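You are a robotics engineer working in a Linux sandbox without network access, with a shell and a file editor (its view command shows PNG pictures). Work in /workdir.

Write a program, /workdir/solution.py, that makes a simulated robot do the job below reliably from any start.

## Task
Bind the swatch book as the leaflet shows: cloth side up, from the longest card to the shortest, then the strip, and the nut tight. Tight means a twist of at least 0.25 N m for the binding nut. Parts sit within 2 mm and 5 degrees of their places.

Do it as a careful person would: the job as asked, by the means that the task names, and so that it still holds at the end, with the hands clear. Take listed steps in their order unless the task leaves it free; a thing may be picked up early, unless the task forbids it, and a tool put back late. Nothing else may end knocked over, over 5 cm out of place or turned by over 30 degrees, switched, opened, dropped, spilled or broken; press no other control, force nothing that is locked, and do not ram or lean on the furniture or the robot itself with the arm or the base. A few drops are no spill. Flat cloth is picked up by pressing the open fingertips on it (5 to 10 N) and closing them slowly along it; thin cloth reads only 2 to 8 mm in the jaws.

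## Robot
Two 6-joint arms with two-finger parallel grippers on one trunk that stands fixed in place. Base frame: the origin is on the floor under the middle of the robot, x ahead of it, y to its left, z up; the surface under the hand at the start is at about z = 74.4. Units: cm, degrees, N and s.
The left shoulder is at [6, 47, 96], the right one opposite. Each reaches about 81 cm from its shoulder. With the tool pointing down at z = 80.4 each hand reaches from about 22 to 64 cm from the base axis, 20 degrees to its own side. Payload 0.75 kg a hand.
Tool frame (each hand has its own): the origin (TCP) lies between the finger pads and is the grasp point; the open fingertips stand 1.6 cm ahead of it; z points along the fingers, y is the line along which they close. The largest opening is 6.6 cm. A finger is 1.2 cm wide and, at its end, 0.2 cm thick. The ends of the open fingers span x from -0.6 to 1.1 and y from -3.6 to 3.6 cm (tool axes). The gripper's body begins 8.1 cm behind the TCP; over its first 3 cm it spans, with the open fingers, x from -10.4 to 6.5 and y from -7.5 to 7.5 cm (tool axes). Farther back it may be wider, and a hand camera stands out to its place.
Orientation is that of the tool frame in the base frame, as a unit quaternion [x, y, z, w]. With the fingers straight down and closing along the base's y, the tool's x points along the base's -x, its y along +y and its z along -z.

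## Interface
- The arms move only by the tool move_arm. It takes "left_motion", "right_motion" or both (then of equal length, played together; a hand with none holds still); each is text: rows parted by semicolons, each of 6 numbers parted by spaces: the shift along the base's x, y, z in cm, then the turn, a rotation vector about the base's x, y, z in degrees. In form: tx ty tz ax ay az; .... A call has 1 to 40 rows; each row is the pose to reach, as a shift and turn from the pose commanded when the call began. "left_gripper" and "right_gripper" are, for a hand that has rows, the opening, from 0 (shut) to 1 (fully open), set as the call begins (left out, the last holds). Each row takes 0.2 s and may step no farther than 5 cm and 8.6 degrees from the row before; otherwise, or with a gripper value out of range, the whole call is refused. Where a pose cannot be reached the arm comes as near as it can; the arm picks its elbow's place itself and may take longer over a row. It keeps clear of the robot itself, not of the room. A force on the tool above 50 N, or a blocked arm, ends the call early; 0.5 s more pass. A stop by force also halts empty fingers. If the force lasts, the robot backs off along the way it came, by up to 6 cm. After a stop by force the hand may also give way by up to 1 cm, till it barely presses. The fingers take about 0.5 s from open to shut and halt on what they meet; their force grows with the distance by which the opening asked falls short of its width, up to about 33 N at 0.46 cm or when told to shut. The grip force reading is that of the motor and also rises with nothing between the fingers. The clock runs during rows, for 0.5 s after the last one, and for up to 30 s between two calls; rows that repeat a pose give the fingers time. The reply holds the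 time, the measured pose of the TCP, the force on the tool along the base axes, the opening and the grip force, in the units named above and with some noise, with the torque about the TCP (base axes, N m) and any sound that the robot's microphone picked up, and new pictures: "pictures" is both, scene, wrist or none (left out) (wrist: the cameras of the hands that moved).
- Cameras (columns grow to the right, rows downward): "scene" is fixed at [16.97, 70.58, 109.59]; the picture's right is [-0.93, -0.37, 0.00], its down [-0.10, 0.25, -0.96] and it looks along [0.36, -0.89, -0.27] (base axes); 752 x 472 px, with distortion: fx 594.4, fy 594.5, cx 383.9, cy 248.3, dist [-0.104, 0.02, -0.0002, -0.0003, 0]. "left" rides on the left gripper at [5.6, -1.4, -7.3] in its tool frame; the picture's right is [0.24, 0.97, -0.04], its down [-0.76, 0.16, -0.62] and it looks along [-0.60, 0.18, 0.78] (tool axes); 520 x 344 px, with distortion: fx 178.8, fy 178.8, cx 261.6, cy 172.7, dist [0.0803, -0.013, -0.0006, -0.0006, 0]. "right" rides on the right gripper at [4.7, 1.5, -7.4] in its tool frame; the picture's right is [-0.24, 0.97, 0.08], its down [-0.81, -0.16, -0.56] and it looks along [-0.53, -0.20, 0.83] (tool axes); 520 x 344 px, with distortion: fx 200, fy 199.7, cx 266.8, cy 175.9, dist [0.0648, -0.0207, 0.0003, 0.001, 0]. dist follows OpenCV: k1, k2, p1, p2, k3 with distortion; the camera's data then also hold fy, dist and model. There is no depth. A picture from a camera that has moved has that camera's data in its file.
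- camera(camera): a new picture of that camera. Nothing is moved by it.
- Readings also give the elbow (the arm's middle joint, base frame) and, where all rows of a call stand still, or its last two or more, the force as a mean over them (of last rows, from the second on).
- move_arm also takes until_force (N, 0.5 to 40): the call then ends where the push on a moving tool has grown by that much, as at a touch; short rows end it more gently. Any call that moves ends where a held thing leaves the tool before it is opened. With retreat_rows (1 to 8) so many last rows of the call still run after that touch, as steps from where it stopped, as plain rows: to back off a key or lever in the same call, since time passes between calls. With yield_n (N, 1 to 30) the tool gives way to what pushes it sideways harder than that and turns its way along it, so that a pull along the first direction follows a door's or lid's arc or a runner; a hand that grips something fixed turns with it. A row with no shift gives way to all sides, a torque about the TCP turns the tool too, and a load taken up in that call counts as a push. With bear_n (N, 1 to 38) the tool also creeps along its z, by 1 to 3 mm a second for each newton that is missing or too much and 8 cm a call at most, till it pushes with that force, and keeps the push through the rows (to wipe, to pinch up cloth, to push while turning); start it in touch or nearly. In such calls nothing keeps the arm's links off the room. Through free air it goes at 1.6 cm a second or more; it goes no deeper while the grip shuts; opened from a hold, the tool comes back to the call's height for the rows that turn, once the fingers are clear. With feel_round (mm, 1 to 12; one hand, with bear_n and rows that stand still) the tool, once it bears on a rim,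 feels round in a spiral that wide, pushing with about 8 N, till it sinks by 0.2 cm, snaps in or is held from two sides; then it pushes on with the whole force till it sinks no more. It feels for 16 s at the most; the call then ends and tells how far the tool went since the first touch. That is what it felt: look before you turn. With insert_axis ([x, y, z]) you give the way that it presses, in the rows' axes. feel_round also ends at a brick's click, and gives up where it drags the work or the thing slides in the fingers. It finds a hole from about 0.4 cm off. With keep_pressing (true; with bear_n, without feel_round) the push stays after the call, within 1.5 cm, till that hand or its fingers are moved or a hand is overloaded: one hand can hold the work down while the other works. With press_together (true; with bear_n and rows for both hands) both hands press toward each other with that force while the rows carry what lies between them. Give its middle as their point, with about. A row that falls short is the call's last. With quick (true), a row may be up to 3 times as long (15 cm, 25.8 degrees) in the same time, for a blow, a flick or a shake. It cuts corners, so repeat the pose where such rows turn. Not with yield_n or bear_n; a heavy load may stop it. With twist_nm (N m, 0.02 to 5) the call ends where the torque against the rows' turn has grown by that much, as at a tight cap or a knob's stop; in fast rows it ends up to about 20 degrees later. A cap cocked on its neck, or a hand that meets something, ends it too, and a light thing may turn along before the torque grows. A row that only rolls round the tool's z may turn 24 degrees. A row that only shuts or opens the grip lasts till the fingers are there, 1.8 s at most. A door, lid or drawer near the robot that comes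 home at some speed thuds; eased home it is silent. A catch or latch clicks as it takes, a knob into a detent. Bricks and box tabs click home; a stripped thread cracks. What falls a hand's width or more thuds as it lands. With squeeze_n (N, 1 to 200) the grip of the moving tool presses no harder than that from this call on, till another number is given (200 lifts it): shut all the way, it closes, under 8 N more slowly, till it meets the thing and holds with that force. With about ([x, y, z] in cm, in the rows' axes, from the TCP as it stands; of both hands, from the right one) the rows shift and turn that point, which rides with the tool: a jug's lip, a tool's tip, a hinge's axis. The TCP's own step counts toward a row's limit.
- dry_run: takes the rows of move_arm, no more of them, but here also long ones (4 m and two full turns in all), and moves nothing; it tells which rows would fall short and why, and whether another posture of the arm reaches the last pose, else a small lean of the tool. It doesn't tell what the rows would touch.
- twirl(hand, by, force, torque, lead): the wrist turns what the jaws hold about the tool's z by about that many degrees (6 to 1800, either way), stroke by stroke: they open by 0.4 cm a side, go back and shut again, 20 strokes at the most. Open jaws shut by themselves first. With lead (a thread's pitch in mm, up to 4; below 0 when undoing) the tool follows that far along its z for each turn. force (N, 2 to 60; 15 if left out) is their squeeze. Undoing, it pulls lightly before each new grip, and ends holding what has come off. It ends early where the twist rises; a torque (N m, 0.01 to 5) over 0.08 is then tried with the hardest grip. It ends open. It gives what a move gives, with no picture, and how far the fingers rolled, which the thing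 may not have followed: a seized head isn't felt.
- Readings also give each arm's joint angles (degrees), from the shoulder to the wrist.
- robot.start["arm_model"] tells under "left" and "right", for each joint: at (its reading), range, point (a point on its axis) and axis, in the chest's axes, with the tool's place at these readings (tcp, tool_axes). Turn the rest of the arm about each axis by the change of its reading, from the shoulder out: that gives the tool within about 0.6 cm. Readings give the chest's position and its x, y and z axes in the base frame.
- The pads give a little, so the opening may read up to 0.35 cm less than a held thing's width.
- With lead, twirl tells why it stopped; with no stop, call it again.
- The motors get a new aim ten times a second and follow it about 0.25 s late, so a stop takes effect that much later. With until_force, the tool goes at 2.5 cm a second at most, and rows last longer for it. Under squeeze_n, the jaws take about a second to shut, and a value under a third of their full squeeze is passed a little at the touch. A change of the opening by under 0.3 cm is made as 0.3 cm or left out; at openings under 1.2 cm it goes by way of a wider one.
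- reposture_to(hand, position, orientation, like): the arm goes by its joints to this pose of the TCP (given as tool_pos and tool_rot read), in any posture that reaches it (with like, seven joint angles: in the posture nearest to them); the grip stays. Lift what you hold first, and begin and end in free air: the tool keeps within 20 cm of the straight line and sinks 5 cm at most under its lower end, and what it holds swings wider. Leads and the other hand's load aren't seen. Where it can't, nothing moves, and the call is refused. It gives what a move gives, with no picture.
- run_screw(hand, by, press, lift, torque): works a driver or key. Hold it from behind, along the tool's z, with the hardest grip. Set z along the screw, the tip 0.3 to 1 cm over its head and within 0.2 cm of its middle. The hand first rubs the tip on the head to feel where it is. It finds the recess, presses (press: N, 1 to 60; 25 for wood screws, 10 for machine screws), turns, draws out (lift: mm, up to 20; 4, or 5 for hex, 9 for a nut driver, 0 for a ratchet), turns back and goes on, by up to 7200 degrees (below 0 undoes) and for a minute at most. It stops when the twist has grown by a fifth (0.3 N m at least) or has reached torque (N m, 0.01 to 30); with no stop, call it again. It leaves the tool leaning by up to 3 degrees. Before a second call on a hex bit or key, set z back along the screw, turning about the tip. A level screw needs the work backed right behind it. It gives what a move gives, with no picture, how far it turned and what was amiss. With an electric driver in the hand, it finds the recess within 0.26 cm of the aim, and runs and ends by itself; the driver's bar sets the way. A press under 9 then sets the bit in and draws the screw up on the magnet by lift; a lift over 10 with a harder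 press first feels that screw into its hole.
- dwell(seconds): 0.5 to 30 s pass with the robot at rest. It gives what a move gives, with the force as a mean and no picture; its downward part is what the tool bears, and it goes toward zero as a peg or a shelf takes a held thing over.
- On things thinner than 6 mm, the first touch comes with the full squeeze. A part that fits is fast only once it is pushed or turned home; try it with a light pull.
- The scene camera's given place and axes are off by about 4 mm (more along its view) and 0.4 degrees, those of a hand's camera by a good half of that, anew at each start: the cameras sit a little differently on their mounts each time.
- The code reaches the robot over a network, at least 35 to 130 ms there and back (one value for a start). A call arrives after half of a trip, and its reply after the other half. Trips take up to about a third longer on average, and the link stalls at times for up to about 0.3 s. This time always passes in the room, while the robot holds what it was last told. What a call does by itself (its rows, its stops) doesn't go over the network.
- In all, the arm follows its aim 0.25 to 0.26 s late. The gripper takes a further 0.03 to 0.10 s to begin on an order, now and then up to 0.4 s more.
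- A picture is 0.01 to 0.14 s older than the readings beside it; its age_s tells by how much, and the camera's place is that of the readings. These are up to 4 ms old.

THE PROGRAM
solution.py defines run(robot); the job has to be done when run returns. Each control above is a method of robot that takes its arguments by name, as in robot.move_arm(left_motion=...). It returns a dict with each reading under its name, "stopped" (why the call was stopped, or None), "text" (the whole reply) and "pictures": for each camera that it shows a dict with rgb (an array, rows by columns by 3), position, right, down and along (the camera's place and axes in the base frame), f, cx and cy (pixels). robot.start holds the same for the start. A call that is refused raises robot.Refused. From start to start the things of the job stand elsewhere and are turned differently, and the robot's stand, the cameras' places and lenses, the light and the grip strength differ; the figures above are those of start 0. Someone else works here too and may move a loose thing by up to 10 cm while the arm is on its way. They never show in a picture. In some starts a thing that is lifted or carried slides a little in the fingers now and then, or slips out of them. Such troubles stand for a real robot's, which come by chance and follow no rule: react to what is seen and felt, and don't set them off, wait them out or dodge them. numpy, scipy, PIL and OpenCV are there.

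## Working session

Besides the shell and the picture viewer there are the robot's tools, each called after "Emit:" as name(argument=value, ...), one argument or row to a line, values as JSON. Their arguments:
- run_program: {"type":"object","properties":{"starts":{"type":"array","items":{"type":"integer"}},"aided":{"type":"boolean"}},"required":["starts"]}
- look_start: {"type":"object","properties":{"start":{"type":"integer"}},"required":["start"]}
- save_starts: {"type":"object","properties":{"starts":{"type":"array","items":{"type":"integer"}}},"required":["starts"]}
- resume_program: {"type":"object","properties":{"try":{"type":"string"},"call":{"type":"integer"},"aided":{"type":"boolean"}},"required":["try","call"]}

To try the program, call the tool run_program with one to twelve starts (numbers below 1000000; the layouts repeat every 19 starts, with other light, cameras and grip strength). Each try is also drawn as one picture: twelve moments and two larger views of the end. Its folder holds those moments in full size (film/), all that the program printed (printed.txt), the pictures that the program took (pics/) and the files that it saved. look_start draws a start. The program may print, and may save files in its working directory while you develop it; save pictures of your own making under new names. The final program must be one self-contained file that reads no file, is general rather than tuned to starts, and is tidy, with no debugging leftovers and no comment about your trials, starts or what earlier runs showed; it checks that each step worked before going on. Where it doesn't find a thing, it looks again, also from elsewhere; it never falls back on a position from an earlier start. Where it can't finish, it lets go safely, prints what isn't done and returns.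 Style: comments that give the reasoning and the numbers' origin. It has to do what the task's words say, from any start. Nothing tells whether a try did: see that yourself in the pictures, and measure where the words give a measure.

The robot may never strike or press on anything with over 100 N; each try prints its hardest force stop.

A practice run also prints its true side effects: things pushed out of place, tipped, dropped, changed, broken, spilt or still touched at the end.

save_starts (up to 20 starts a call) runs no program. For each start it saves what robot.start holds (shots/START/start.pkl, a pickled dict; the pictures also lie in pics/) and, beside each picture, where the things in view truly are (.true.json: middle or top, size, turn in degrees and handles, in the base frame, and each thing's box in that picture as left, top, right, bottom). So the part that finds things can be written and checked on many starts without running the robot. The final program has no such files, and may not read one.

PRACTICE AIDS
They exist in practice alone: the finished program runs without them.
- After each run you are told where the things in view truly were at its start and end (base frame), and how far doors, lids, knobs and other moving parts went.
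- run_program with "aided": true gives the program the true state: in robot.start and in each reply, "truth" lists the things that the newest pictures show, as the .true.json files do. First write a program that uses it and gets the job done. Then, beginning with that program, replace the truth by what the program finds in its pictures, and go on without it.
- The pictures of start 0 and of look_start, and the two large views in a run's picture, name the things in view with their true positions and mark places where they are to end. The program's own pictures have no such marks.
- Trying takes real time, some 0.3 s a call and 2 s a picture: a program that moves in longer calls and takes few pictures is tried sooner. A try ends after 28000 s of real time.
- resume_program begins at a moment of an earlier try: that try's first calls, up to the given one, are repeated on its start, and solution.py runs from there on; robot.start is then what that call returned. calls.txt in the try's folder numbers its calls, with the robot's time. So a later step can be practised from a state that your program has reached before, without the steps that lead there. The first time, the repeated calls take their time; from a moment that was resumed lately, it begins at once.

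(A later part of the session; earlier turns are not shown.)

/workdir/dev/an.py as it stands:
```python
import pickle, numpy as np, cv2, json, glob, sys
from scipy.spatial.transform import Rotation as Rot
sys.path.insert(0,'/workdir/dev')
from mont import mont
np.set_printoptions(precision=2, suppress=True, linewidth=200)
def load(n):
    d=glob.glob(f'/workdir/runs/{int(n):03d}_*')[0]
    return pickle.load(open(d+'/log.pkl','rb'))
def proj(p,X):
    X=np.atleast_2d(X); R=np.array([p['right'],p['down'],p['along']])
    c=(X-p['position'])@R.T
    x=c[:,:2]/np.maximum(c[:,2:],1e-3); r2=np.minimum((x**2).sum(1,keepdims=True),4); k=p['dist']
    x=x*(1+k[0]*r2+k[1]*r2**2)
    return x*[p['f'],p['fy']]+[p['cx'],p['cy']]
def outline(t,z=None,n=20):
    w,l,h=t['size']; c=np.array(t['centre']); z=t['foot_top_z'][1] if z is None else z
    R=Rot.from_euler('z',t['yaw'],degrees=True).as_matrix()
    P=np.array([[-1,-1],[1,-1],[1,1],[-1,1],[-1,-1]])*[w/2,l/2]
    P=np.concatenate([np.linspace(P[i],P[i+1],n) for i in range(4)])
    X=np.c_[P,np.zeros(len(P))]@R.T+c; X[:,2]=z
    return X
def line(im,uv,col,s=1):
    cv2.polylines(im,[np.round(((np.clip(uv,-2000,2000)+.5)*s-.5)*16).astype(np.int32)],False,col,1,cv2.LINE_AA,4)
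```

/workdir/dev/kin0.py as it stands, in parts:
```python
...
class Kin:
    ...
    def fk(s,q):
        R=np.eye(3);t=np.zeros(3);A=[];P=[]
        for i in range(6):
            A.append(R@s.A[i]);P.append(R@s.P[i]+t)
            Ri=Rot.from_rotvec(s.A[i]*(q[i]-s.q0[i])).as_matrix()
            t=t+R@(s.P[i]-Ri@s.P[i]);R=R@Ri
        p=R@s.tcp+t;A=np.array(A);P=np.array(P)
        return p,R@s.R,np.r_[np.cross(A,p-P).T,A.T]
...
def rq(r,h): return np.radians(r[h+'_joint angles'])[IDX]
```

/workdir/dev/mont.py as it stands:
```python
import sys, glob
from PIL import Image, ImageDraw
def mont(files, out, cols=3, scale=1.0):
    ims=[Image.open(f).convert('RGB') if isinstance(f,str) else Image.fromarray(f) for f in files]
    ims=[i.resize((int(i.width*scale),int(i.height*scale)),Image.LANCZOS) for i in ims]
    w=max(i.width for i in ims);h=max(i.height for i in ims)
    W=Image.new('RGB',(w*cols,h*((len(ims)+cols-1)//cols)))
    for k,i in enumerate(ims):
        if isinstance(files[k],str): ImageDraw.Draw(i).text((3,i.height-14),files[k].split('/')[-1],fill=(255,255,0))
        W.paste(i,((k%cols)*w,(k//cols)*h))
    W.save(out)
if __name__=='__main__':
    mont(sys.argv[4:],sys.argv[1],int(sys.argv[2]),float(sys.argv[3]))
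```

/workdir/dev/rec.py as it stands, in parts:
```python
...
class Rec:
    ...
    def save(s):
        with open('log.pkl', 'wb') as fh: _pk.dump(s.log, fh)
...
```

View /workdir/v/a.png

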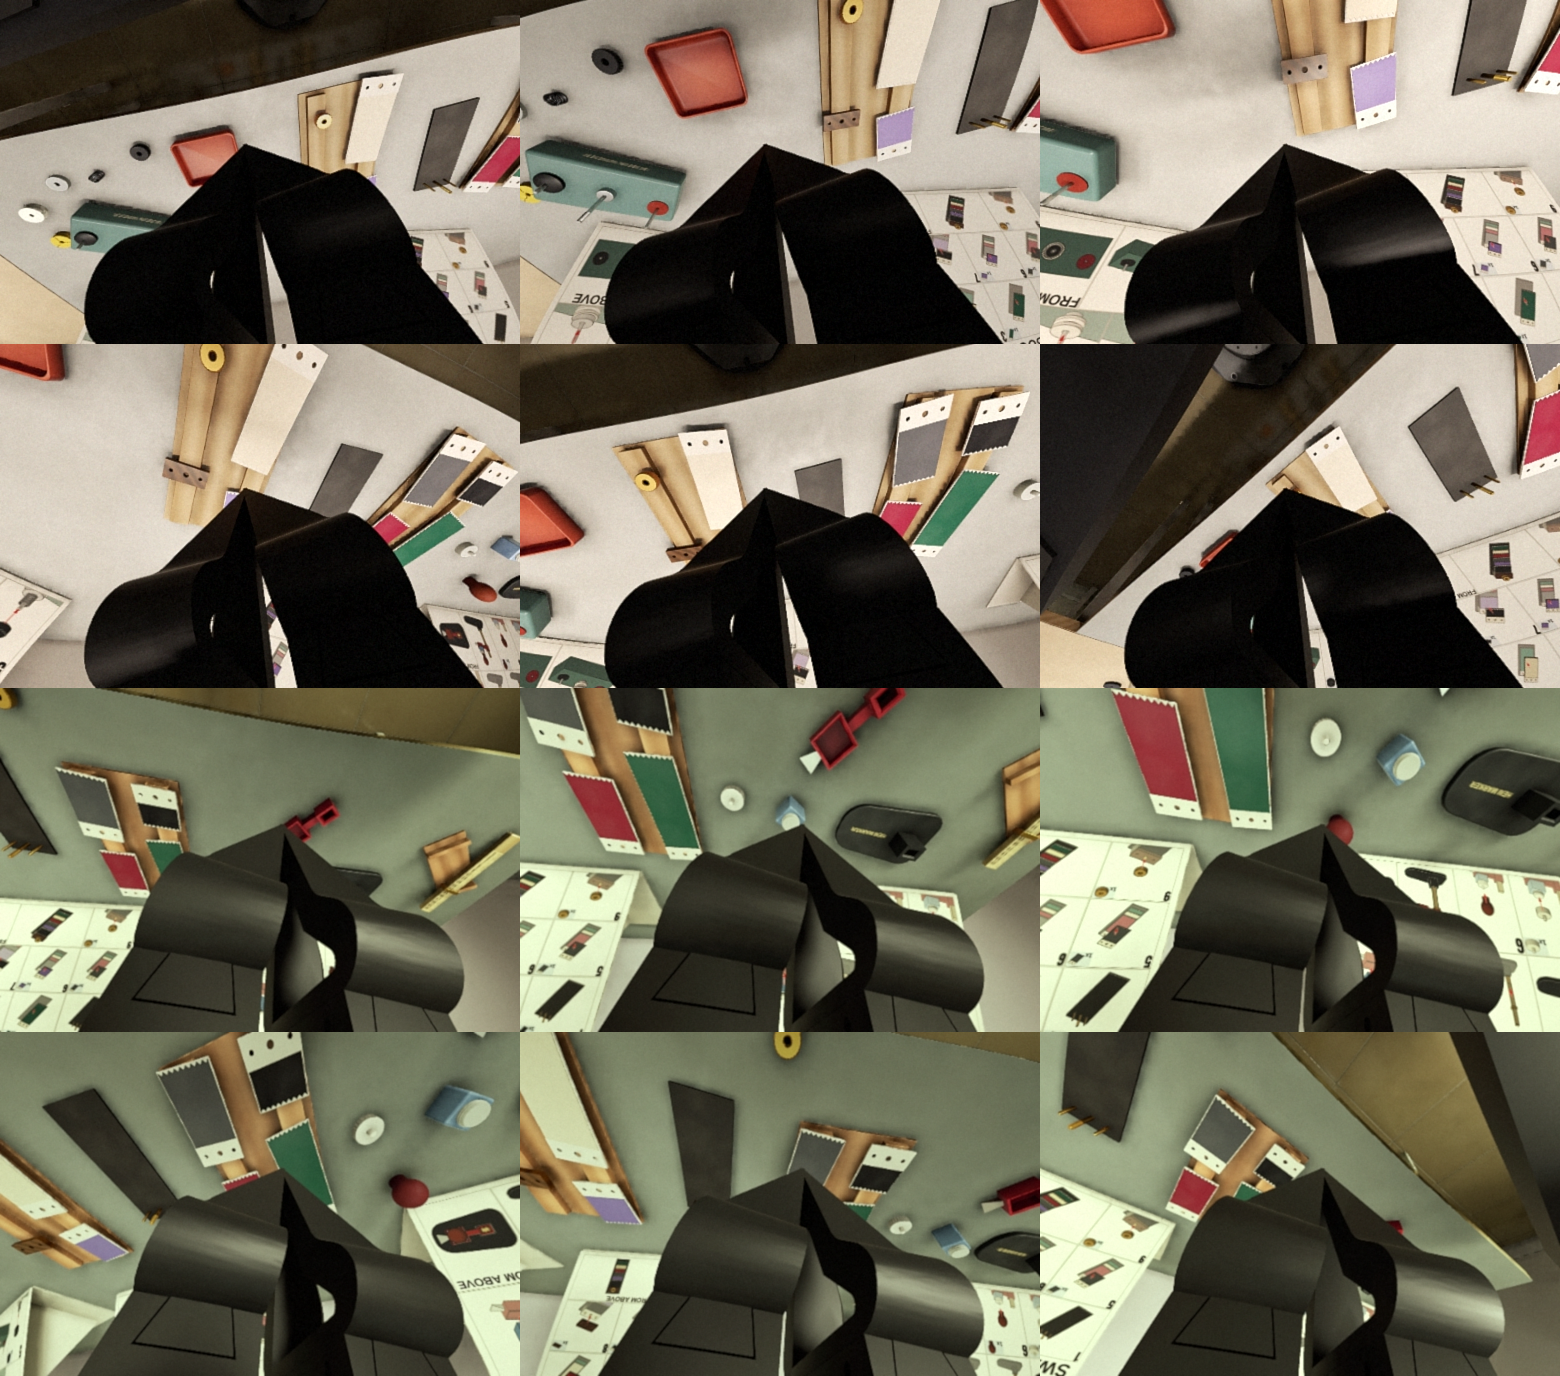

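```bash
cd /workdir/dev && cat > v0.py <<'EOF'
import numpy as np, cv2
from scipy.spatial.transform import Rotation as Rot
from scipy.optimize import least_squares
def rv(v): return Rot.from_rotvec(v).as_matrix()
FINGER=np.array([[.6,0,1.6],[.6,.3,1.6],[-.6,0,1.6],[-.6,.3,1.6],[1.1,2.2,-2.2],[1.3,3.4,-3.2],[1.3,3.9,-4.3],[1.3,3.5,-5.5],[-1.3,3.9,-4.3],[-1.3,3.5,-5.5],[1.3,0,-6],[-1.6,0,-6],[-1.6,0,-7.5],[1,0,-7.5],[0,3,-7.5]])
class View:
    def __init__(s,pic,tool=None,width=None):
        s.rgb=pic['rgb']; s.f=np.array([pic['f'],pic['fy']]); s.c=np.array([pic['cx'],pic['cy']]); s.k=np.array(pic['dist'],float)
        s.R0=Rot.from_matrix(np.array([pic['right'],pic['down'],pic['along']]).T).as_matrix(); s.t0=np.array(pic['position'],float)
        s.R,s.t=s.R0,s.t0; s.tool=tool; s.h,s.w=s.rgb.shape[:2]
        s.free=np.ones((s.h,s.w),np.uint8)
        if tool is not None:
            for sg in (-1,1):
                P=(FINGER+[0,width/2,0])*[1,sg,1]
                P=np.concatenate([a*P[:,None]+(1-a)*P[None] for a in np.linspace(0,1,7)]).reshape(-1,3)
                uv,ok=s.project(P@tool[1].T+tool[0],raw=True)
                cv2.fillConvexPoly(s.free,cv2.convexHull(uv[ok].astype(np.int32)),0)
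            s.free=cv2.erode(s.free,np.ones((11,11),np.uint8))
        s.free[:2]=0;s.free[-2:]=0;s.free[:,:2]=0;s.free[:,-2:]=0
    def project(s,X,raw=False,R=None,t=None):
        c=(X-(s.t if t is None else t))@(s.R if R is None else R); z=c[...,2:]
        x=c[...,:2]/np.maximum(z,.05); r2=np.minimum((x*x).sum(-1,keepdims=True),3.); k=s.k
        xy=x[...,:1]*x[...,1:]
        x=x*(1+k[0]*r2+k[1]*r2*r2)+np.clip(2*k[2:4]*xy+k[3:1:-1]*(r2+2*x*x),-.05,.05)
        uv=x*s.f+s.c; ok=z[...,0]>.3
        if not raw:
            i=np.clip(uv,0,[s.w-1,s.h-1]).round().astype(int); ok&=(s.free[i[...,1],i[...,0]]>0)&(r2[...,0]<2.6)
        return uv,ok
    def rays(s,uv):
        K=np.array([[s.f[0],0,s.c[0]],[0,s.f[1],s.c[1]],[0,0,1]])
        x=cv2.undistortPointsIter(np.asarray(uv,float).reshape(-1,1,2),K,s.k,None,None,(3,30,1e-6))[:,0]
        d=np.c_[x,np.ones(len(x))]; return d/np.linalg.norm(d,axis=1,keepdims=True)
    def top(s,z,x0=15,x1=75,y0=-50,y1=50,res=8):
        X=np.stack([*np.meshgrid(np.arange(x0,x1,1/res),np.arange(y0,y1,1/res),indexing='ij')],-1); X=np.dstack([X,np.full(X.shape[:2],z)])
        uv,ok=s.project(X); im=cv2.remap(s.rgb,uv.astype(np.float32),None,cv2.INTER_LINEAR)
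        return im,ok,uv,X
def views(L,h):
    out=[]
    for n,kw,r in L:
        if h+'_tool_pos' in r: last=r
        if h in r.get('pictures',{}):
            v=View(r['pictures'][h],(np.array(last[h+'_tool_pos']),Rot.from_quat(last[h+'_tool_rot']).as_matrix()),last[h+'_gripper_width']); v.r=last; v.truth=r.get('truth'); out.append(v)
    return out
def sift_matches(V,z=76):
    sift=cv2.SIFT_create(contrastThreshold=.02); F=[]
    for v in V:
        im,ok,uv,X=v.top(z,x1=90,y0=-70,y1=70); ok&=np.linalg.norm(X-v.t,axis=2)<2.6*(v.t[2]-z)
        kp,de=sift.detectAndCompute(cv2.cvtColor(im,cv2.COLOR_RGB2GRAY),cv2.erode(ok.astype(np.uint8),np.ones((7,7))))
        p=np.float32([k.pt for k in kp]); px=cv2.remap(uv.astype(np.float32),p[None],None,cv2.INTER_LINEAR)[0]
        F.append((p/8,v.rays(px),de,np.array([k.angle for k in kp]),np.array([k.size for k in kp])))
    M=[]
    for i in range(len(V)):
        for j in range(i):
            a,b=F[i],F[j]
            D=np.sqrt(np.maximum((a[2]**2).sum(1)[:,None]+(b[2]**2).sum(1)[None]-2*a[2]@b[2].T,0))
            D[(np.linalg.norm(a[0][:,None]-b[0][None],axis=2)>8)|(np.abs((a[3][:,None]-b[3][None]+180)%360-180)>30)]=999
            k=D.argmin(1); s=np.sort(D,1); g=(s[:,0]<220)&(s[:,0]<.75*s[:,1])&(a[4]<16)
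            for n in np.nonzero(g)[0]: M.append((i,j,*a[1][n],*b[1][k[n]]))
    return np.array(M)
def calib(V,M):
    i,j=M[:,0].astype(int),M[:,1].astype(int)
    Rt=np.array([v.tool[1] for v in V]);pt=np.array([v.tool[0] for v in V]);R0=np.array([v.R0 for v in V]);t0=np.array([v.t0 for v in V])
    def poses(x):
        D=Rt@rv(x[:3])@Rt.transpose(0,2,1)
        return D@R0, pt+np.einsum('nij,nj->ni',D,t0-pt)
    def res(x):
        R,t=poses(x); a=np.einsum('nij,nj->ni',R[i],M[:,2:5]); b=np.einsum('nij,nj->ni',R[j],M[:,5:8]); d=t[j]-t[i]
        return (np.cross(a,b)*d).sum(1)/np.sqrt((np.cross(a,d)**2+np.cross(b,d)**2).sum(1)+4)*190
    r=least_squares(res,np.zeros(3),loss='cauchy',f_scale=3)
    R,t=poses(r.x)
    for v,a,b in zip(V,R,t): v.R,v.t=a,b
    return np.degrees(r.x),np.median(np.abs(res(np.zeros(3)))),np.median(np.abs(r.fun))
EOF
cat > a6.py <<'EOF'
from an import *; from v0 import *
import time
ims=[]
for st in (19,22,26,32):
  L=pickle.load(open(f'/workdir/runs/006_start{st}/log.pkl','rb')); T=L[0][2]['truth']
  for h in ('right','left'):
    V=views(L,h); t0=time.time(); M=sift_matches(V); np.save(f'/tmp/M{st}{h}.npy',M)
    print(st,h,len(M),(M[:,0]<7).sum(),calib(V[:7],M[M[:,0]<7]),calib(V,M),time.time()-t0)
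    for v in (V[9],V[14],V[3]):
        im=v.rgb.copy(); im[v.free==0]=im[v.free==0]//2+np.uint8([0,0,100])
        for t in T:
            if 'swatch' in t['name'] or 'binding' in t['name']:
                uv,ok=v.project(outline(t,t['foot_top_z'][0]+.4 if 'back' in t['name'] else None),raw=True)
                if ok.all(): line(im,uv,(0,255,0))
        if (h=='right')==(st in(19,26)): ims.append(im)
mont(ims,'/workdir/v/a.png',3)
EOF
python3 a6.py
```

```text
19 right 6568 410 (array([-0.07, -2.75, -3.52]), np.float64(3.610676549213159), np.float64(1.374868948816532)) (array([ 1.01, -0.57, -2.95]), np.float64(2.7218202381321484), np.float64(1.749467878379722)) 6.1017656326293945
19 left 3561 241 (array([-1.01, -1.26,  2.08]), np.float64(1.5091172910340547), np.float64(1.1925083690221765)) (array([-0.49, -0.72,  1.34]), np.float64(0.9629709726955976), np.float64(0.8197811385350681)) 5.343946218490601
22 right 8878 487 (array([-0.4 , -0.13, -1.61]), np.float64(1.5638347527276004), np.float64(0.9364331818297948)) (array([-0.41,  0.14, -1.6 ]), np.float64(0.95145176951616), np.float64(0.7121066375975471)) 6.047418832778931
22 left 8961 344 (array([-0.02, -3.2 ,  4.08]), np.float64(4.328832714565802), np.float64(1.768628156322377)) (array([-0.41, -2.01,  3.96]), np.float64(3.054410977959861), np.float64(2.155177533778075)) 6.172694206237793
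26 right 8341 756 (array([-1.49, -1.64, -2.38]), np.float64(1.9836954713954884), np.float64(1.6000587566589641)) (array([-0.51, -0.35, -1.75]), np.float64(2.2797729361634085), np.float64(2.070151604828727)) 5.981420516967773
26 left 8868 458 (array([ 0.52, -4.03,  3.34]), np.float64(3.32162930753066), np.float64(1.8654313980951598)) (array([-0.2 , -2.15,  2.19]), np.float64(2.077334446692511), np.float64(2.155822184420629)) 6.083548545837402
32 right 7196 310 (array([-0.36,  1.58,  4.18]), np.float64(4.530069085316607), np.float64(1.737356089719862)) (array([-0.97,  1.01,  4.27]), np.float64(2.7222328854979767), np.float64(1.5475547339967597)) 6.157650947570801
32 left 6025 273 (array([-1.45, -0.61,  0.1 ]), np.float64(0.7125268616469568), np.float64(0.4706826356983558)) (array([-0.84, -0.21,  0.06]), np.float64(0.6986896327671481), np.float64(0.49462633655938654)) 5.809942245483398
```

View /workdir/v/a.png

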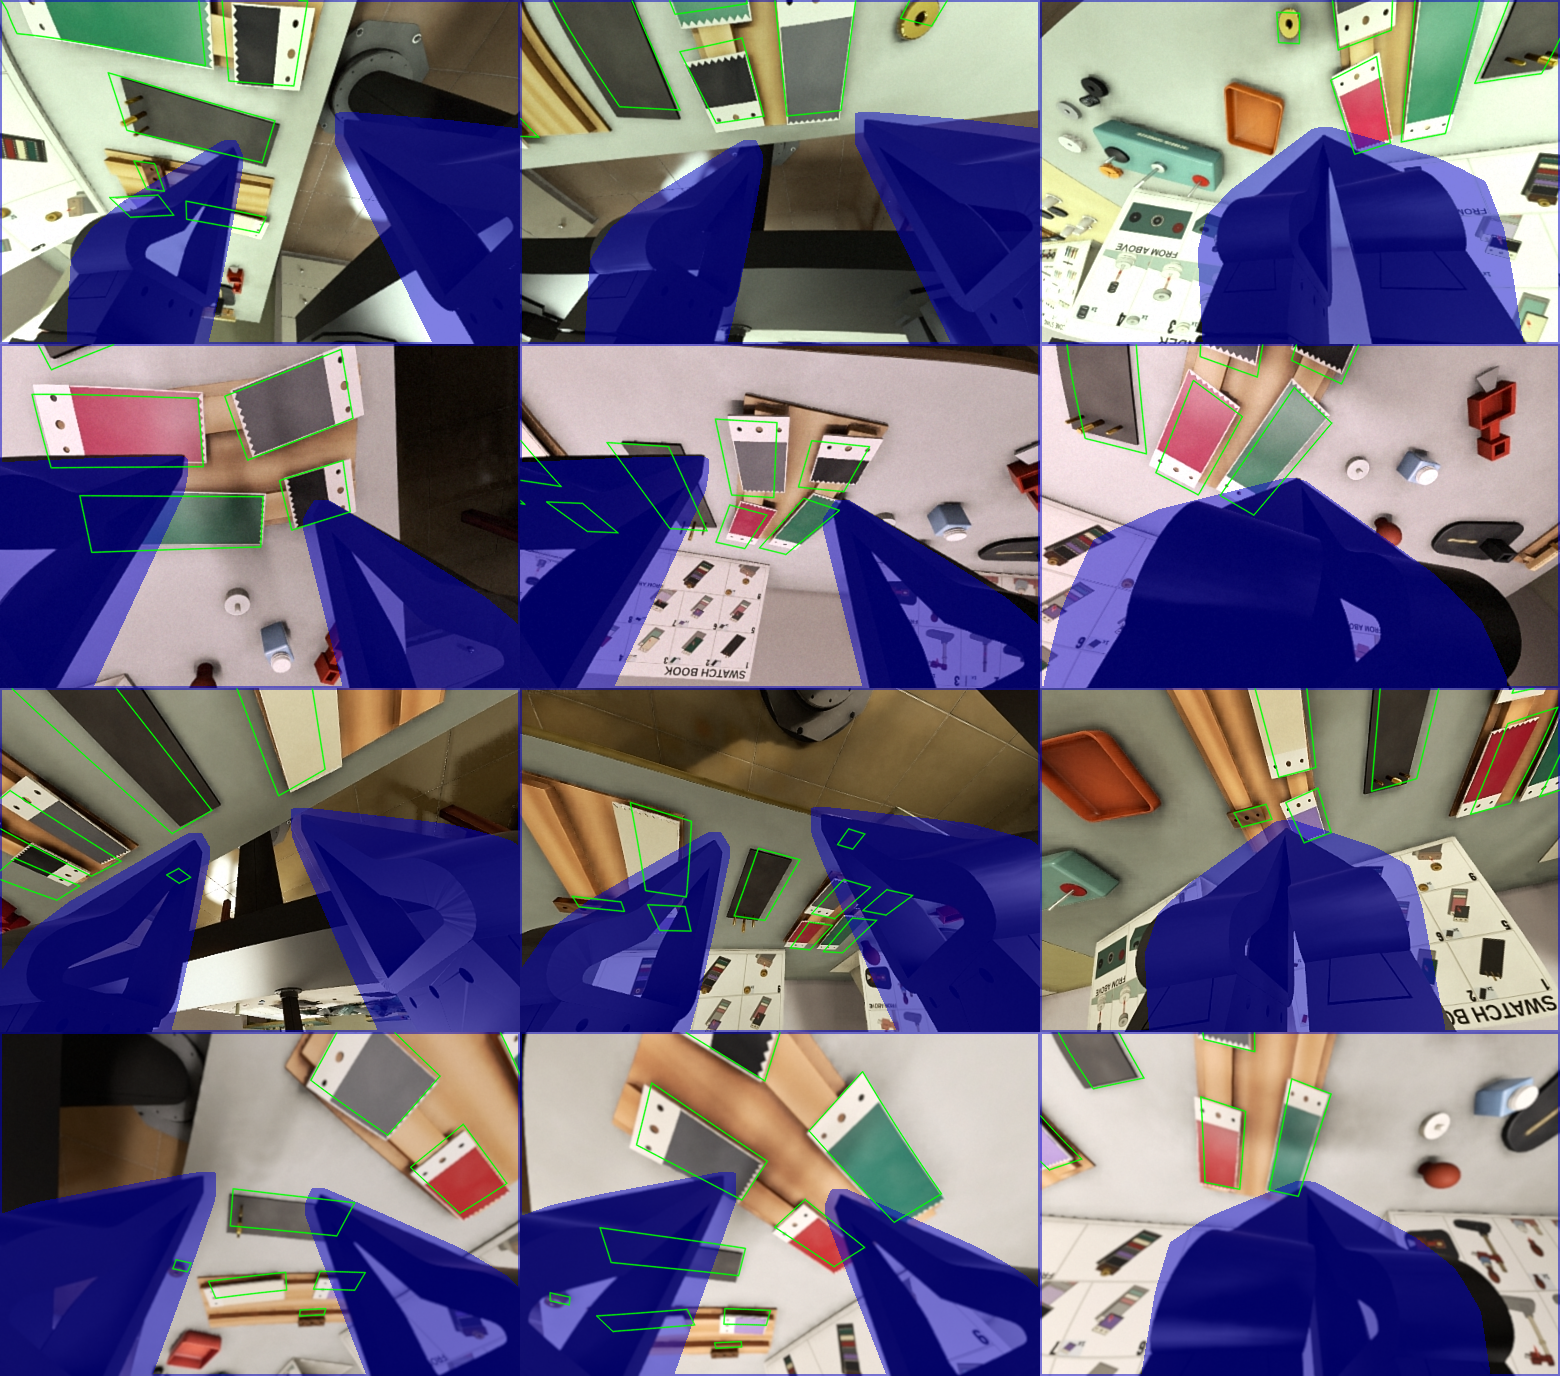

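```bash
cd /workdir/dev && cat > a7.py <<'EOF'
from an import *; from v0 import *; from kin0 import *
from scipy.sparse import lil_matrix
out={}
for st in (19,22,26,32):
  L=pickle.load(open(f'/workdir/runs/006_start{st}/log.pkl','rb')); T=L[0][2]['truth']
  for h in ('right','left'):
    V=views(L,h); M=np.load(f'/tmp/M{st}{h}.npy'); K=Kin(L[0][2],h)
    i,j=M[:,0].astype(int),M[:,1].astype(int)
    Rt=np.array([v.tool[1] for v in V]);pt=np.array([v.tool[0] for v in V]);R0=np.array([v.R0 for v in V]);t0=np.array([v.t0 for v in V])
    Q=np.array([rq(v.r,h) for v in V]); J=np.array([K.fk(q)[2] for q in Q])
    def poses(d):
        D=rv(d[:,3:]); return D@R0, pt+d[:,:3]+np.einsum('nij,nj->ni',D,t0-pt)
    def res(d):
        R,t=poses(d); a=np.einsum('nij,nj->ni',R[i],M[:,2:5]); b=np.einsum('nij,nj->ni',R[j],M[:,5:8]); d=t[j]-t[i]
        return (np.cross(a,b)*d).sum(1)/np.sqrt((np.cross(a,d)**2+np.cross(b,d)**2).sum(1)+.1)*190
    Z=np.zeros((len(V),3)); ez=np.array([0,0,1.])
    models={'joint':(6,lambda x:J@x),'jointrot':(6,lambda x:np.c_[Z,(J@x)[:,3:]]),
      'joint+sag':(9,lambda x:np.einsum('nij,nj->ni',J,x[:6]+J[:,2]/30*[0,x[6],x[7],x[8],x[8],0])),
      'tool+base':(6,lambda x:np.c_[Z,Rt@x[:3]+x[3:]]),
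      'joint+tool':(9,lambda x:J@x[:6]+np.c_[Z,Rt@x[6:]]),
      'all':(18,lambda x:np.einsum('nij,nj->ni',J,x[:6]+J[:,2]/30*[0,x[6],x[7],x[8],x[8],0])+np.c_[Rt@x[12:15]*10,Rt@x[9:12]+x[15:18]])}
    for m,(n,f) in models.items():
        r=least_squares(lambda x:np.r_[res(f(x)),x*50],np.zeros(n),loss='soft_l1',f_scale=1)
        print(st,h,m.ljust(10),'%.2f'%np.median(np.abs(r.fun)),np.degrees(r.x))
    out[st,h]=f(r.x)
pickle.dump(out,open('/tmp/d0.pkl','wb'))
EOF
python3 a7.py
```

```text
19 right joint      1.06 [ 0.57  3.76 -1.73 -2.94  0.08 -1.06]
19 right jointrot   1.08 [ 4.88  0.45  0.45 -2.91 -1.62  3.25]
19 right joint+sag  1.00 [ 0.22  3.46 -2.9  -2.95 -0.66 -0.86 -0.07 -2.02  3.14]
19 right tool+base  0.98 [ 0.35  0.96  4.15 -1.97 -4.44  7.35]
19 right joint+tool 0.61 [ 0.34  2.77 -1.19 -2.95 -0.94 -0.67  0.27  0.98 -0.5 ]
19 right all        0.46 [ 1.34 -1.06 -0.06 -2.83 -0.87 -0.53 -0.23  0.02  1.28  0.29 -0.42 -0.53  2.47 -0.2  -2.31  0.19 -0.04  0.35]
19 left joint      0.31 [ 0.01  0.66  0.2  -2.34  0.13  0.38]
19 left jointrot   0.35 [ 2.47  0.43  0.43 -2.42 -0.33  2.26]
19 left joint+sag  0.25 [ 0.27  2.52 -1.11 -2.4   0.23  0.22  0.35 -0.68 -1.38]
19 left tool+base  0.48 [ 0.27  0.02 -2.98  2.91 -1.7  -4.3 ]
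19 left joint+tool 0.29 [-0.04  0.08  0.41 -2.45  0.04  0.1   0.17  0.27 -0.43]
19 left all        0.21 [ 0.07  0.38 -0.05 -2.54  0.41 -0.06  0.09 -0.01 -0.24 -0.04 -0.04 -0.12  0.57 -0.44 -2.6  -0.18  0.09  0.45]
22 right joint      0.29 [ 7.01  1.22 -0.28  0.86 -0.39 -2.51]
22 right jointrot   0.30 [-1.12 -0.13 -0.13  0.85 -0.19 -3.39]
22 right joint+sag  0.31 [-6.71  1.13 -0.31  0.81 -0.41 -2.51  0.01  0.06 -0.63]
22 right tool+base  0.34 [ 0.03 -0.1  -3.48  1.25  0.58 -1.64]
22 right joint+tool 0.27 [-0.63  0.43 -0.15  0.88 -0.31 -2.09 -0.02 -0.17 -0.48]
22 right all        0.28 [-0.36  1.46 -0.54  0.76 -0.54 -2.23  0.1  -0.23 -0.36 -0.02 -0.02 -0.53 -0.34 -0.    0.55 -0.02  0.2  -0.31]
22 left joint      0.50 [-8.34  0.82  0.15 -3.75 -2.09 -1.75]
22 left jointrot   0.81 [ 3.43 -0.48 -0.48 -4.   -1.43  0.95]
22 left joint+sag  0.50 [12.54  2.6  -0.11 -3.27 -2.46 -1.77 -0.02  0.42 -1.8 ]
22 left tool+base  1.30 [-0.09 -0.57 -3.16  1.81 -4.3  -7.55]
22 left joint+tool 0.47 [-5.01  0.65  0.14 -3.61 -2.05 -1.19 -0.1  -0.24  0.64]
22 left all        0.52 [13.98  2.38  0.04 -3.51 -2.1  -1.02 -0.02  0.64 -0.11  0.06 -0.14  1.3   0.28  0.12 -4.84 -0.53  0.05  0.84]
26 right joint      0.85 [ 4.7   0.47 -1.06  1.7  -0.86 -3.64]
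26 right jointrot   1.07 [-1.68 -0.27 -0.27  1.6  -1.56 -4.89]
26 right joint+sag  0.85 [ 5.43  1.34 -1.85  1.73 -1.12 -3.65  0.15 -0.82  0.48]
26 right tool+base  1.12 [ 0.5   0.26 -6.46  3.32 -0.7  -4.13]
26 right joint+tool 0.56 [-1.23  1.23 -1.35  1.72 -1.24 -0.68  0.49  0.07 -3.18]
26 right all        0.50 [ 1.69  1.5  -1.05  1.5  -2.26 -1.66  0.16 -0.33 -1.04  0.16 -0.   -2.46  0.2  -1.23  6.4   0.02  0.46 -0.29]
26 left joint      0.41 [-11.8   -0.11  -0.11  -5.09  -0.93   0.53]
26 left jointrot   0.84 [ 5.45 -0.6  -0.6  -5.25 -0.3   5.04]
26 left joint+sag  0.39 [-11.66  -1.74   0.96  -5.06  -0.69   0.54  -0.43   0.74  -0.27]
26 left tool+base  1.10 [ 0.57 -1.48 -7.1   3.8  -3.83 -9.93]
26 left joint+tool 0.33 [ 0.21 -2.13  0.29 -4.7  -0.8  -0.06  0.16 -0.76 -0.71]
26 left all        0.28 [ 4.9  -3.07  0.4  -4.72 -0.44  0.11 -0.24  0.03  2.61 -0.05 -0.46 -0.19 -0.56 -0.37 -6.28 -0.72 -0.57  0.43]
32 right joint      1.16 [-2.41  4.92 -0.59  1.53  0.3   2.89]
32 right jointrot   1.28 [-0.17 -0.8  -0.8   2.61  1.89  1.94]
32 right joint+sag  0.94 [-3.69  5.97 -1.71  1.56  0.78  2.86 -0.12 -0.39 -1.52]
32 right tool+base  1.25 [-0.71  0.19  1.09  1.64  2.31 -2.84]
32 right joint+tool 0.99 [-1.34  1.7   0.17  1.48  0.38  0.2  -0.55  0.19  2.87]
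32 right all        0.76 [ 0.59 -0.84 -0.28  1.08  1.85  0.57  0.16  0.11  0.86 -0.29 -0.67  1.46  2.09  0.29 -3.97  1.39 -0.15 -1.11]
32 left joint      0.44 [17.44  1.43 -0.98 -0.39  1.56  1.37]
32 left jointrot   0.53 [ 0.04 -0.69 -0.69 -0.85  2.91  1.12]
32 left joint+sag  0.43 [17.26  3.31 -1.65 -0.36  1.51  1.3   0.54 -0.16  0.16]
32 left tool+base  0.43 [-0.61 -0.35 -1.92  0.96  0.7  -1.65]
32 left joint+tool 0.33 [14.95  3.14 -1.21 -0.26  1.55  0.66 -0.56 -0.35 -0.15]
32 left all        0.20 [ 0.4   0.63 -0.69 -0.28  0.9  -0.05  0.07 -0.85 -0.27  0.16 -0.19 -0.55 -0.96  1.59  4.56  0.29 -0.08 -0.06]
```

```bash
cd /workdir/dev && cat > e0.py <<'EOF'
from v0 import *
from scipy.ndimage import gaussian_filter1d
LEN=dict(green=16.5,cream=14.5,red=12.5,grey=10.5,purple=8.5,black=6.5)
WHITE=np.array([0,.5,.5]); LUM=np.ones(3)/3
def seg(a,b,n,pol,step=.3,trim=.15):
    a,b=np.array(a,float),np.array(b,float); L=np.linalg.norm(b-a); T=(b-a)/L; k=max(2,int(L/step))
    return np.c_[a+np.linspace(trim,L-trim,k)[:,None]*T,np.tile(np.r_[T,n,pol],(k,1))]
def ring(c,r,pol,k=12):
    a=np.arange(k)*2*np.pi/k; N=np.c_[np.cos(a),np.sin(a),0*a]
    return np.c_[c+r*N,-N[:,1],N[:,0],0*a,N,np.tile(pol,(k,1))]
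def box(x0,x1,w,th,cam,pol,drop=True):
    E=[]
    for a,b,n in (([x1,-w],[x1,w],[1,0]),([x0,-w],[x0,w],[-1,0]),([x0,w],[x1,w],[0,1]),([x0,-w],[x1,-w],[0,-1])):
        z=-th if drop and (cam[:2]-a)@n>0 else 0
        E.append(seg(a+[z],b+[z],n+[0],pol))
    return E
G=dict(hx=1.3,hy=1.8,r0=.33,r1=.24,cl=-1.4,rim=.1,bx=1.7)
def model(kind,cam):
    # frame: origin centre hole on top face, x toward header end, z up
    if kind=='book': return np.concatenate(box(G['bx']-18.4,G['bx'],3.4,.4,cam,LUM))
    L=LEN[kind]; x1=G['hx']; x0=x1-L
    E=box(x0,x1,2.8,.3,cam,-WHITE,False)
    E+=[ring([0,y,0],r,WHITE) for y,r in ((0,G['r0']),(G['hy'],G['r1']),(-G['hy'],G['r1']))]
    if kind!='cream':
        w=2.8-G['rim']
        E+=[seg([G['cl'],-w,0],[G['cl'],w,0],[1,0,0],WHITE)]+[seg([x0+.5,s*w,0],[G['cl'],s*w,0],[0,s,0],WHITE) for s in(1,-1)]
    return np.concatenate(E)
def measure(v,X,T,N,pol,rad):
    uv,ok=v.project(X); t=v.project(X+.02*T,True)[0]-uv; t/=np.linalg.norm(t,axis=1,keepdims=True)+1e-9
    n=t[:,::-1]*[1,-1]; n*=np.sign(((v.project(X+.02*N,True)[0]-uv)*n).sum(1))[:,None]
    o=np.arange(-rad-1,rad+1.01,.5)
    if not hasattr(v,'fl'): v.fl=cv2.GaussianBlur(v.rgb.astype(np.float32),(0,0),.7)
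    pr=sum(cv2.remap(v.fl,(uv[:,None]+o[:,None]*n[:,None]+a*t[:,None]).astype(np.float32),None,cv2.INTER_CUBIC,borderMode=cv2.BORDER_REPLICATE) for a in(-.7,.7))/2
    g=((pr[:,2:]-pr[:,:-2])*pol[:,None]).sum(2); o=o[1:-1]
    pk=(g[:,1:-1]>=g[:,2:])&(g[:,1:-1]>g[:,:-2])
    sc=np.where(pk,g[:,1:-1],0)*np.exp(-.5*(o[1:-1]/rad)**2); k=sc.argmax(1)+1; i=np.arange(len(k))
    a,b,c=g[i,k-1],g[i,k],g[i,k+1]; d=o[k]+.25*(a-c)/np.minimum(a-2*b+c,-1e-6)
    ok&=(sc.max(1)>3)
    return ok,n,(uv*n).sum(1)+d,np.minimum(b/12,1)
EOF
cat > a8.py <<'EOF'
from an import *; from e0 import *; from kin0 import *
def things(T):
    out={}
    for t in T:
        k=t['name'].split()[0]; R=Rot.from_euler('z',t['yaw']+90,degrees=True).as_matrix()
        if t['name']=='swatch book back': s=t['size'][1]/18.4; out['book']=[R,np.r_[t['centre'][:2],t['foot_top_z'][0]+.4*s]+R[:,0]*s*(9.2-G['bx'])]
        elif k in LEN and 'swatch' in t['name']: out[k]=[R,np.r_[t['centre'][:2],(sum(t['foot_top_z'])+t['centre'][2])/3+.15]+R[:,0]*s*(LEN[k]/2-G['hx'])]
    return out,s
def place(v,d):
    D=rv(d[3:]); v.R=D@v.R0; v.t=v.tool[0]+d[:3]+D@(v.t0-v.tool[0])
def obs(v,TH,s,rad):
    O=[]
    for k,(R,t) in TH.items():
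        E=model(k,(v.t-t)@R/s); X=E[:,:3]*s@R.T+t
        ok,n,d,w=measure(v,X,E[:,3:6]@R.T,E[:,6:9]@R.T,E[:,9:],rad); ok&=np.linalg.norm(X-v.t,axis=1)<2*(v.t[2]-t[2])
        if ok.sum()>8:
            X,n,d,w=X[ok],n[ok],d[ok],w[ok]; uv=v.project(X,True)[0]
            g=np.stack([((v.project(X+e*.01,True)[0]-uv)*n).sum(1)/.01 for e in np.eye(3)],1)
            O.append((k,X,g,d-(uv*n).sum(1),w))
    return O
if __name__=='__main__':
 res={};ims=[]
 for st in (19,22,26,32):
  L=pickle.load(open(f'/workdir/runs/006_start{st}/log.pkl','rb')); TH,s=things(L[0][2]['truth']); names=list(TH)
  VV=[]
  for h in ('right','left'):
    V=views(L,h); M=np.load(f'/tmp/M{st}{h}.npy'); K=Kin(L[0][2],h)
    i,j=M[:,0].astype(int),M[:,1].astype(int)
    Rt=np.array([v.tool[1] for v in V]);pt=np.array([v.tool[0] for v in V]);R0=np.array([v.R0 for v in V]);t0=np.array([v.t0 for v in V])
    Q=np.array([rq(v.r,h) for v in V]); J=np.array([K.fk(q)[2] for q in Q])
    def f(x): return J@x[:6]+np.c_[Rt@x[6:9]*30,0*pt]
    def rs(d):
        D=rv(d[:,3:]); R,t=D@R0, pt+d[:,:3]+np.einsum('nij,nj->ni',D,t0-pt)
        a=np.einsum('nij,nj->ni',R[i],M[:,2:5]); b=np.einsum('nij,nj->ni',R[j],M[:,5:8]); e=t[j]-t[i]
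        r=(np.cross(a,b)*e).sum(1)/np.sqrt((np.cross(a,e)**2+np.cross(b,e)**2).sum(1)+.1)*190
        return np.r_[r/(1+r*r)**.3,d[:,:3].mean(0)*30]
    D=f(least_squares(lambda x:np.r_[rs(f(x)),x*100],np.zeros(9)).x)
    for v,d,q,Jv in zip(V,D,Q,J): v.d=d; v.q=q; v.J=Jv; v.hand=h; place(v,d)
    for rad in (12,10,8,6,4,3):
        for v in V:
            H=np.diag([1/.4**2]*3+[1/.015**2]*3); b=np.zeros(6)
            for k,X,g,r,w in obs(v,TH,s,rad):
                A=-np.c_[g,np.cross(X-v.tool[0]-v.d[:3],g)]; w=w/(1+(r/rad*2)**2)/rad
                H=H+A.T@(A*w[:,None]); b+=A.T@(r*w)
            v.d=v.d+np.linalg.solve(H,b); place(v,v.d)
    VV+=V
  V=VV; nv=len(V); N=6*nv+3*len(TH); acc=np.zeros(N)
  for rad in (3,3,2,2,2,2):
    P=np.r_[np.tile([1/2.**2]*3+[1/.2**2]*3,nv),np.tile([1/.03**2,1/.03**2,1/.005**2],len(TH))]
    acc[:6*nv]=np.concatenate([v.d for v in V]); H=np.diag(P); b=-P*acc
    for iv,v in enumerate(V):
        v.res=[]
        for k,X,g,r,w in obs(v,TH,s,rad):
            A=np.c_[-g,-np.cross(X-v.tool[0]-v.d[:3],g),g[:,:2],np.cross(X-TH[k][1],g)[:,2]]; w=w/(1+(r/.7)**2); v.res+=list(r)
            ix=np.r_[6*iv+np.arange(6),6*nv+3*names.index(k)+np.arange(3)]
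            H[np.ix_(ix,ix)]+=A.T@(A*w[:,None]); b[ix]+=A.T@(r*w)
    x=np.linalg.solve(H,b); acc+=x
    for iv,v in enumerate(V): v.d=v.d+x[6*iv:6*iv+6]; place(v,v.d); v.sd=np.sqrt(np.diag(np.linalg.inv(H[6*iv:6*iv+6,6*iv:6*iv+6])))
    for ik,k in enumerate(names): e=x[6*nv+3*ik:][:3]; TH[k]=[rv([0,0,e[2]])@TH[k][0],TH[k][1]+[e[0],e[1],0]]
  for v in V: del v.fl; v.r={k:a for k,a in v.r.items() if k!='pictures'}
  res[st]=(V,TH,s)
  print(st,s,np.array([np.median(np.abs(v.res)) if len(v.res) else 9 for v in V]))
  for v in (V[9],V[25],V[40]):
    im=v.rgb.copy()
    for k,(R,t) in TH.items():
        uv,ok=v.project(model(k,(v.t-t)@R/s)[:,:3]*s@R.T+t)
        for p in uv[ok].round().astype(int): im[p[1],p[0]]=(0,255,0)
    ims.append(im)
 pickle.dump(res,open('/tmp/ba.pkl','wb')); mont(ims,'/workdir/v/a.png',3)
EOF
time python3 a8.py
```

```text
19 1.032608695652174 [0.38 0.39 0.38 0.48 0.36 0.29 0.12 0.32 0.39 0.27 0.24 0.3  0.42 0.3  0.34 0.29 0.36 0.46 0.42 0.35 0.41 0.4  0.37 0.2  0.28 0.3  0.3  0.24 0.24 0.31 0.22 0.33 0.29 0.3  0.23 0.32 0.47 0.25 0.22
 0.25 0.1  0.2  0.3  0.24 0.33 0.26 0.24 0.35 0.13 0.22 0.25 0.13 0.26 0.18 0.26 0.31 0.25 0.4  0.25 0.26 0.4  0.22]
22 1.0380434782608696 [0.2  0.23 0.27 0.33 0.2  0.24 0.2  0.23 0.15 0.18 0.22 0.1  0.14 0.24 0.43 0.2  0.22 0.24 0.12 0.25 0.22 0.14 0.21 0.18 0.23 0.18 0.16 0.16 0.17 0.14 0.19 0.41 0.27 0.46 0.37 0.43 0.25 0.13 0.34
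 0.29 0.31 0.27 0.28 0.45 0.24 0.5  0.28 0.23 0.32 0.29 0.33 0.23 0.42 0.47 0.25 0.28 0.15 0.13 0.15 0.22 0.25 0.21]
26 1.0217391304347827 [0.18 0.29 0.25 0.22 0.19 0.38 0.39 0.3  0.22 0.25 0.28 0.24 0.3  0.36 0.14 0.43 0.29 0.06 0.18 0.18 0.27 0.13 0.07 0.1  0.16 0.14 0.13 0.12 0.13 0.13 0.11 0.57 0.37 0.4  0.55 0.44 0.37 0.35 0.57
 0.42 0.52 0.44 0.41 0.49 0.34 0.58 0.52 0.35 0.39 0.46 0.44 0.26 0.45 0.45 0.43 0.4  0.5  0.5  0.55 0.52 0.52 0.52]
32 0.9293478260869567 [0.24 0.13 0.28 0.28 0.15 0.33 0.1  0.18 0.16 0.22 0.3  0.08 0.27 0.29 0.31 0.23 0.12 0.27 0.3  0.22 0.23 0.25 0.31 0.22 0.21 0.18 0.25 0.2  0.23 0.19 0.19 0.37 0.38 0.39 0.46 0.37 0.3  0.27 0.45
 0.36 0.5  0.23 0.46 0.15 0.36 0.46 0.45 0.34 0.36 0.41 0.38 0.4  0.52 0.54 0.2  0.21 0.22 0.25 0.23 0.24 0.29 0.21]
real	0m27.941s
user	0m28.985s
sys	0m0.468s
```

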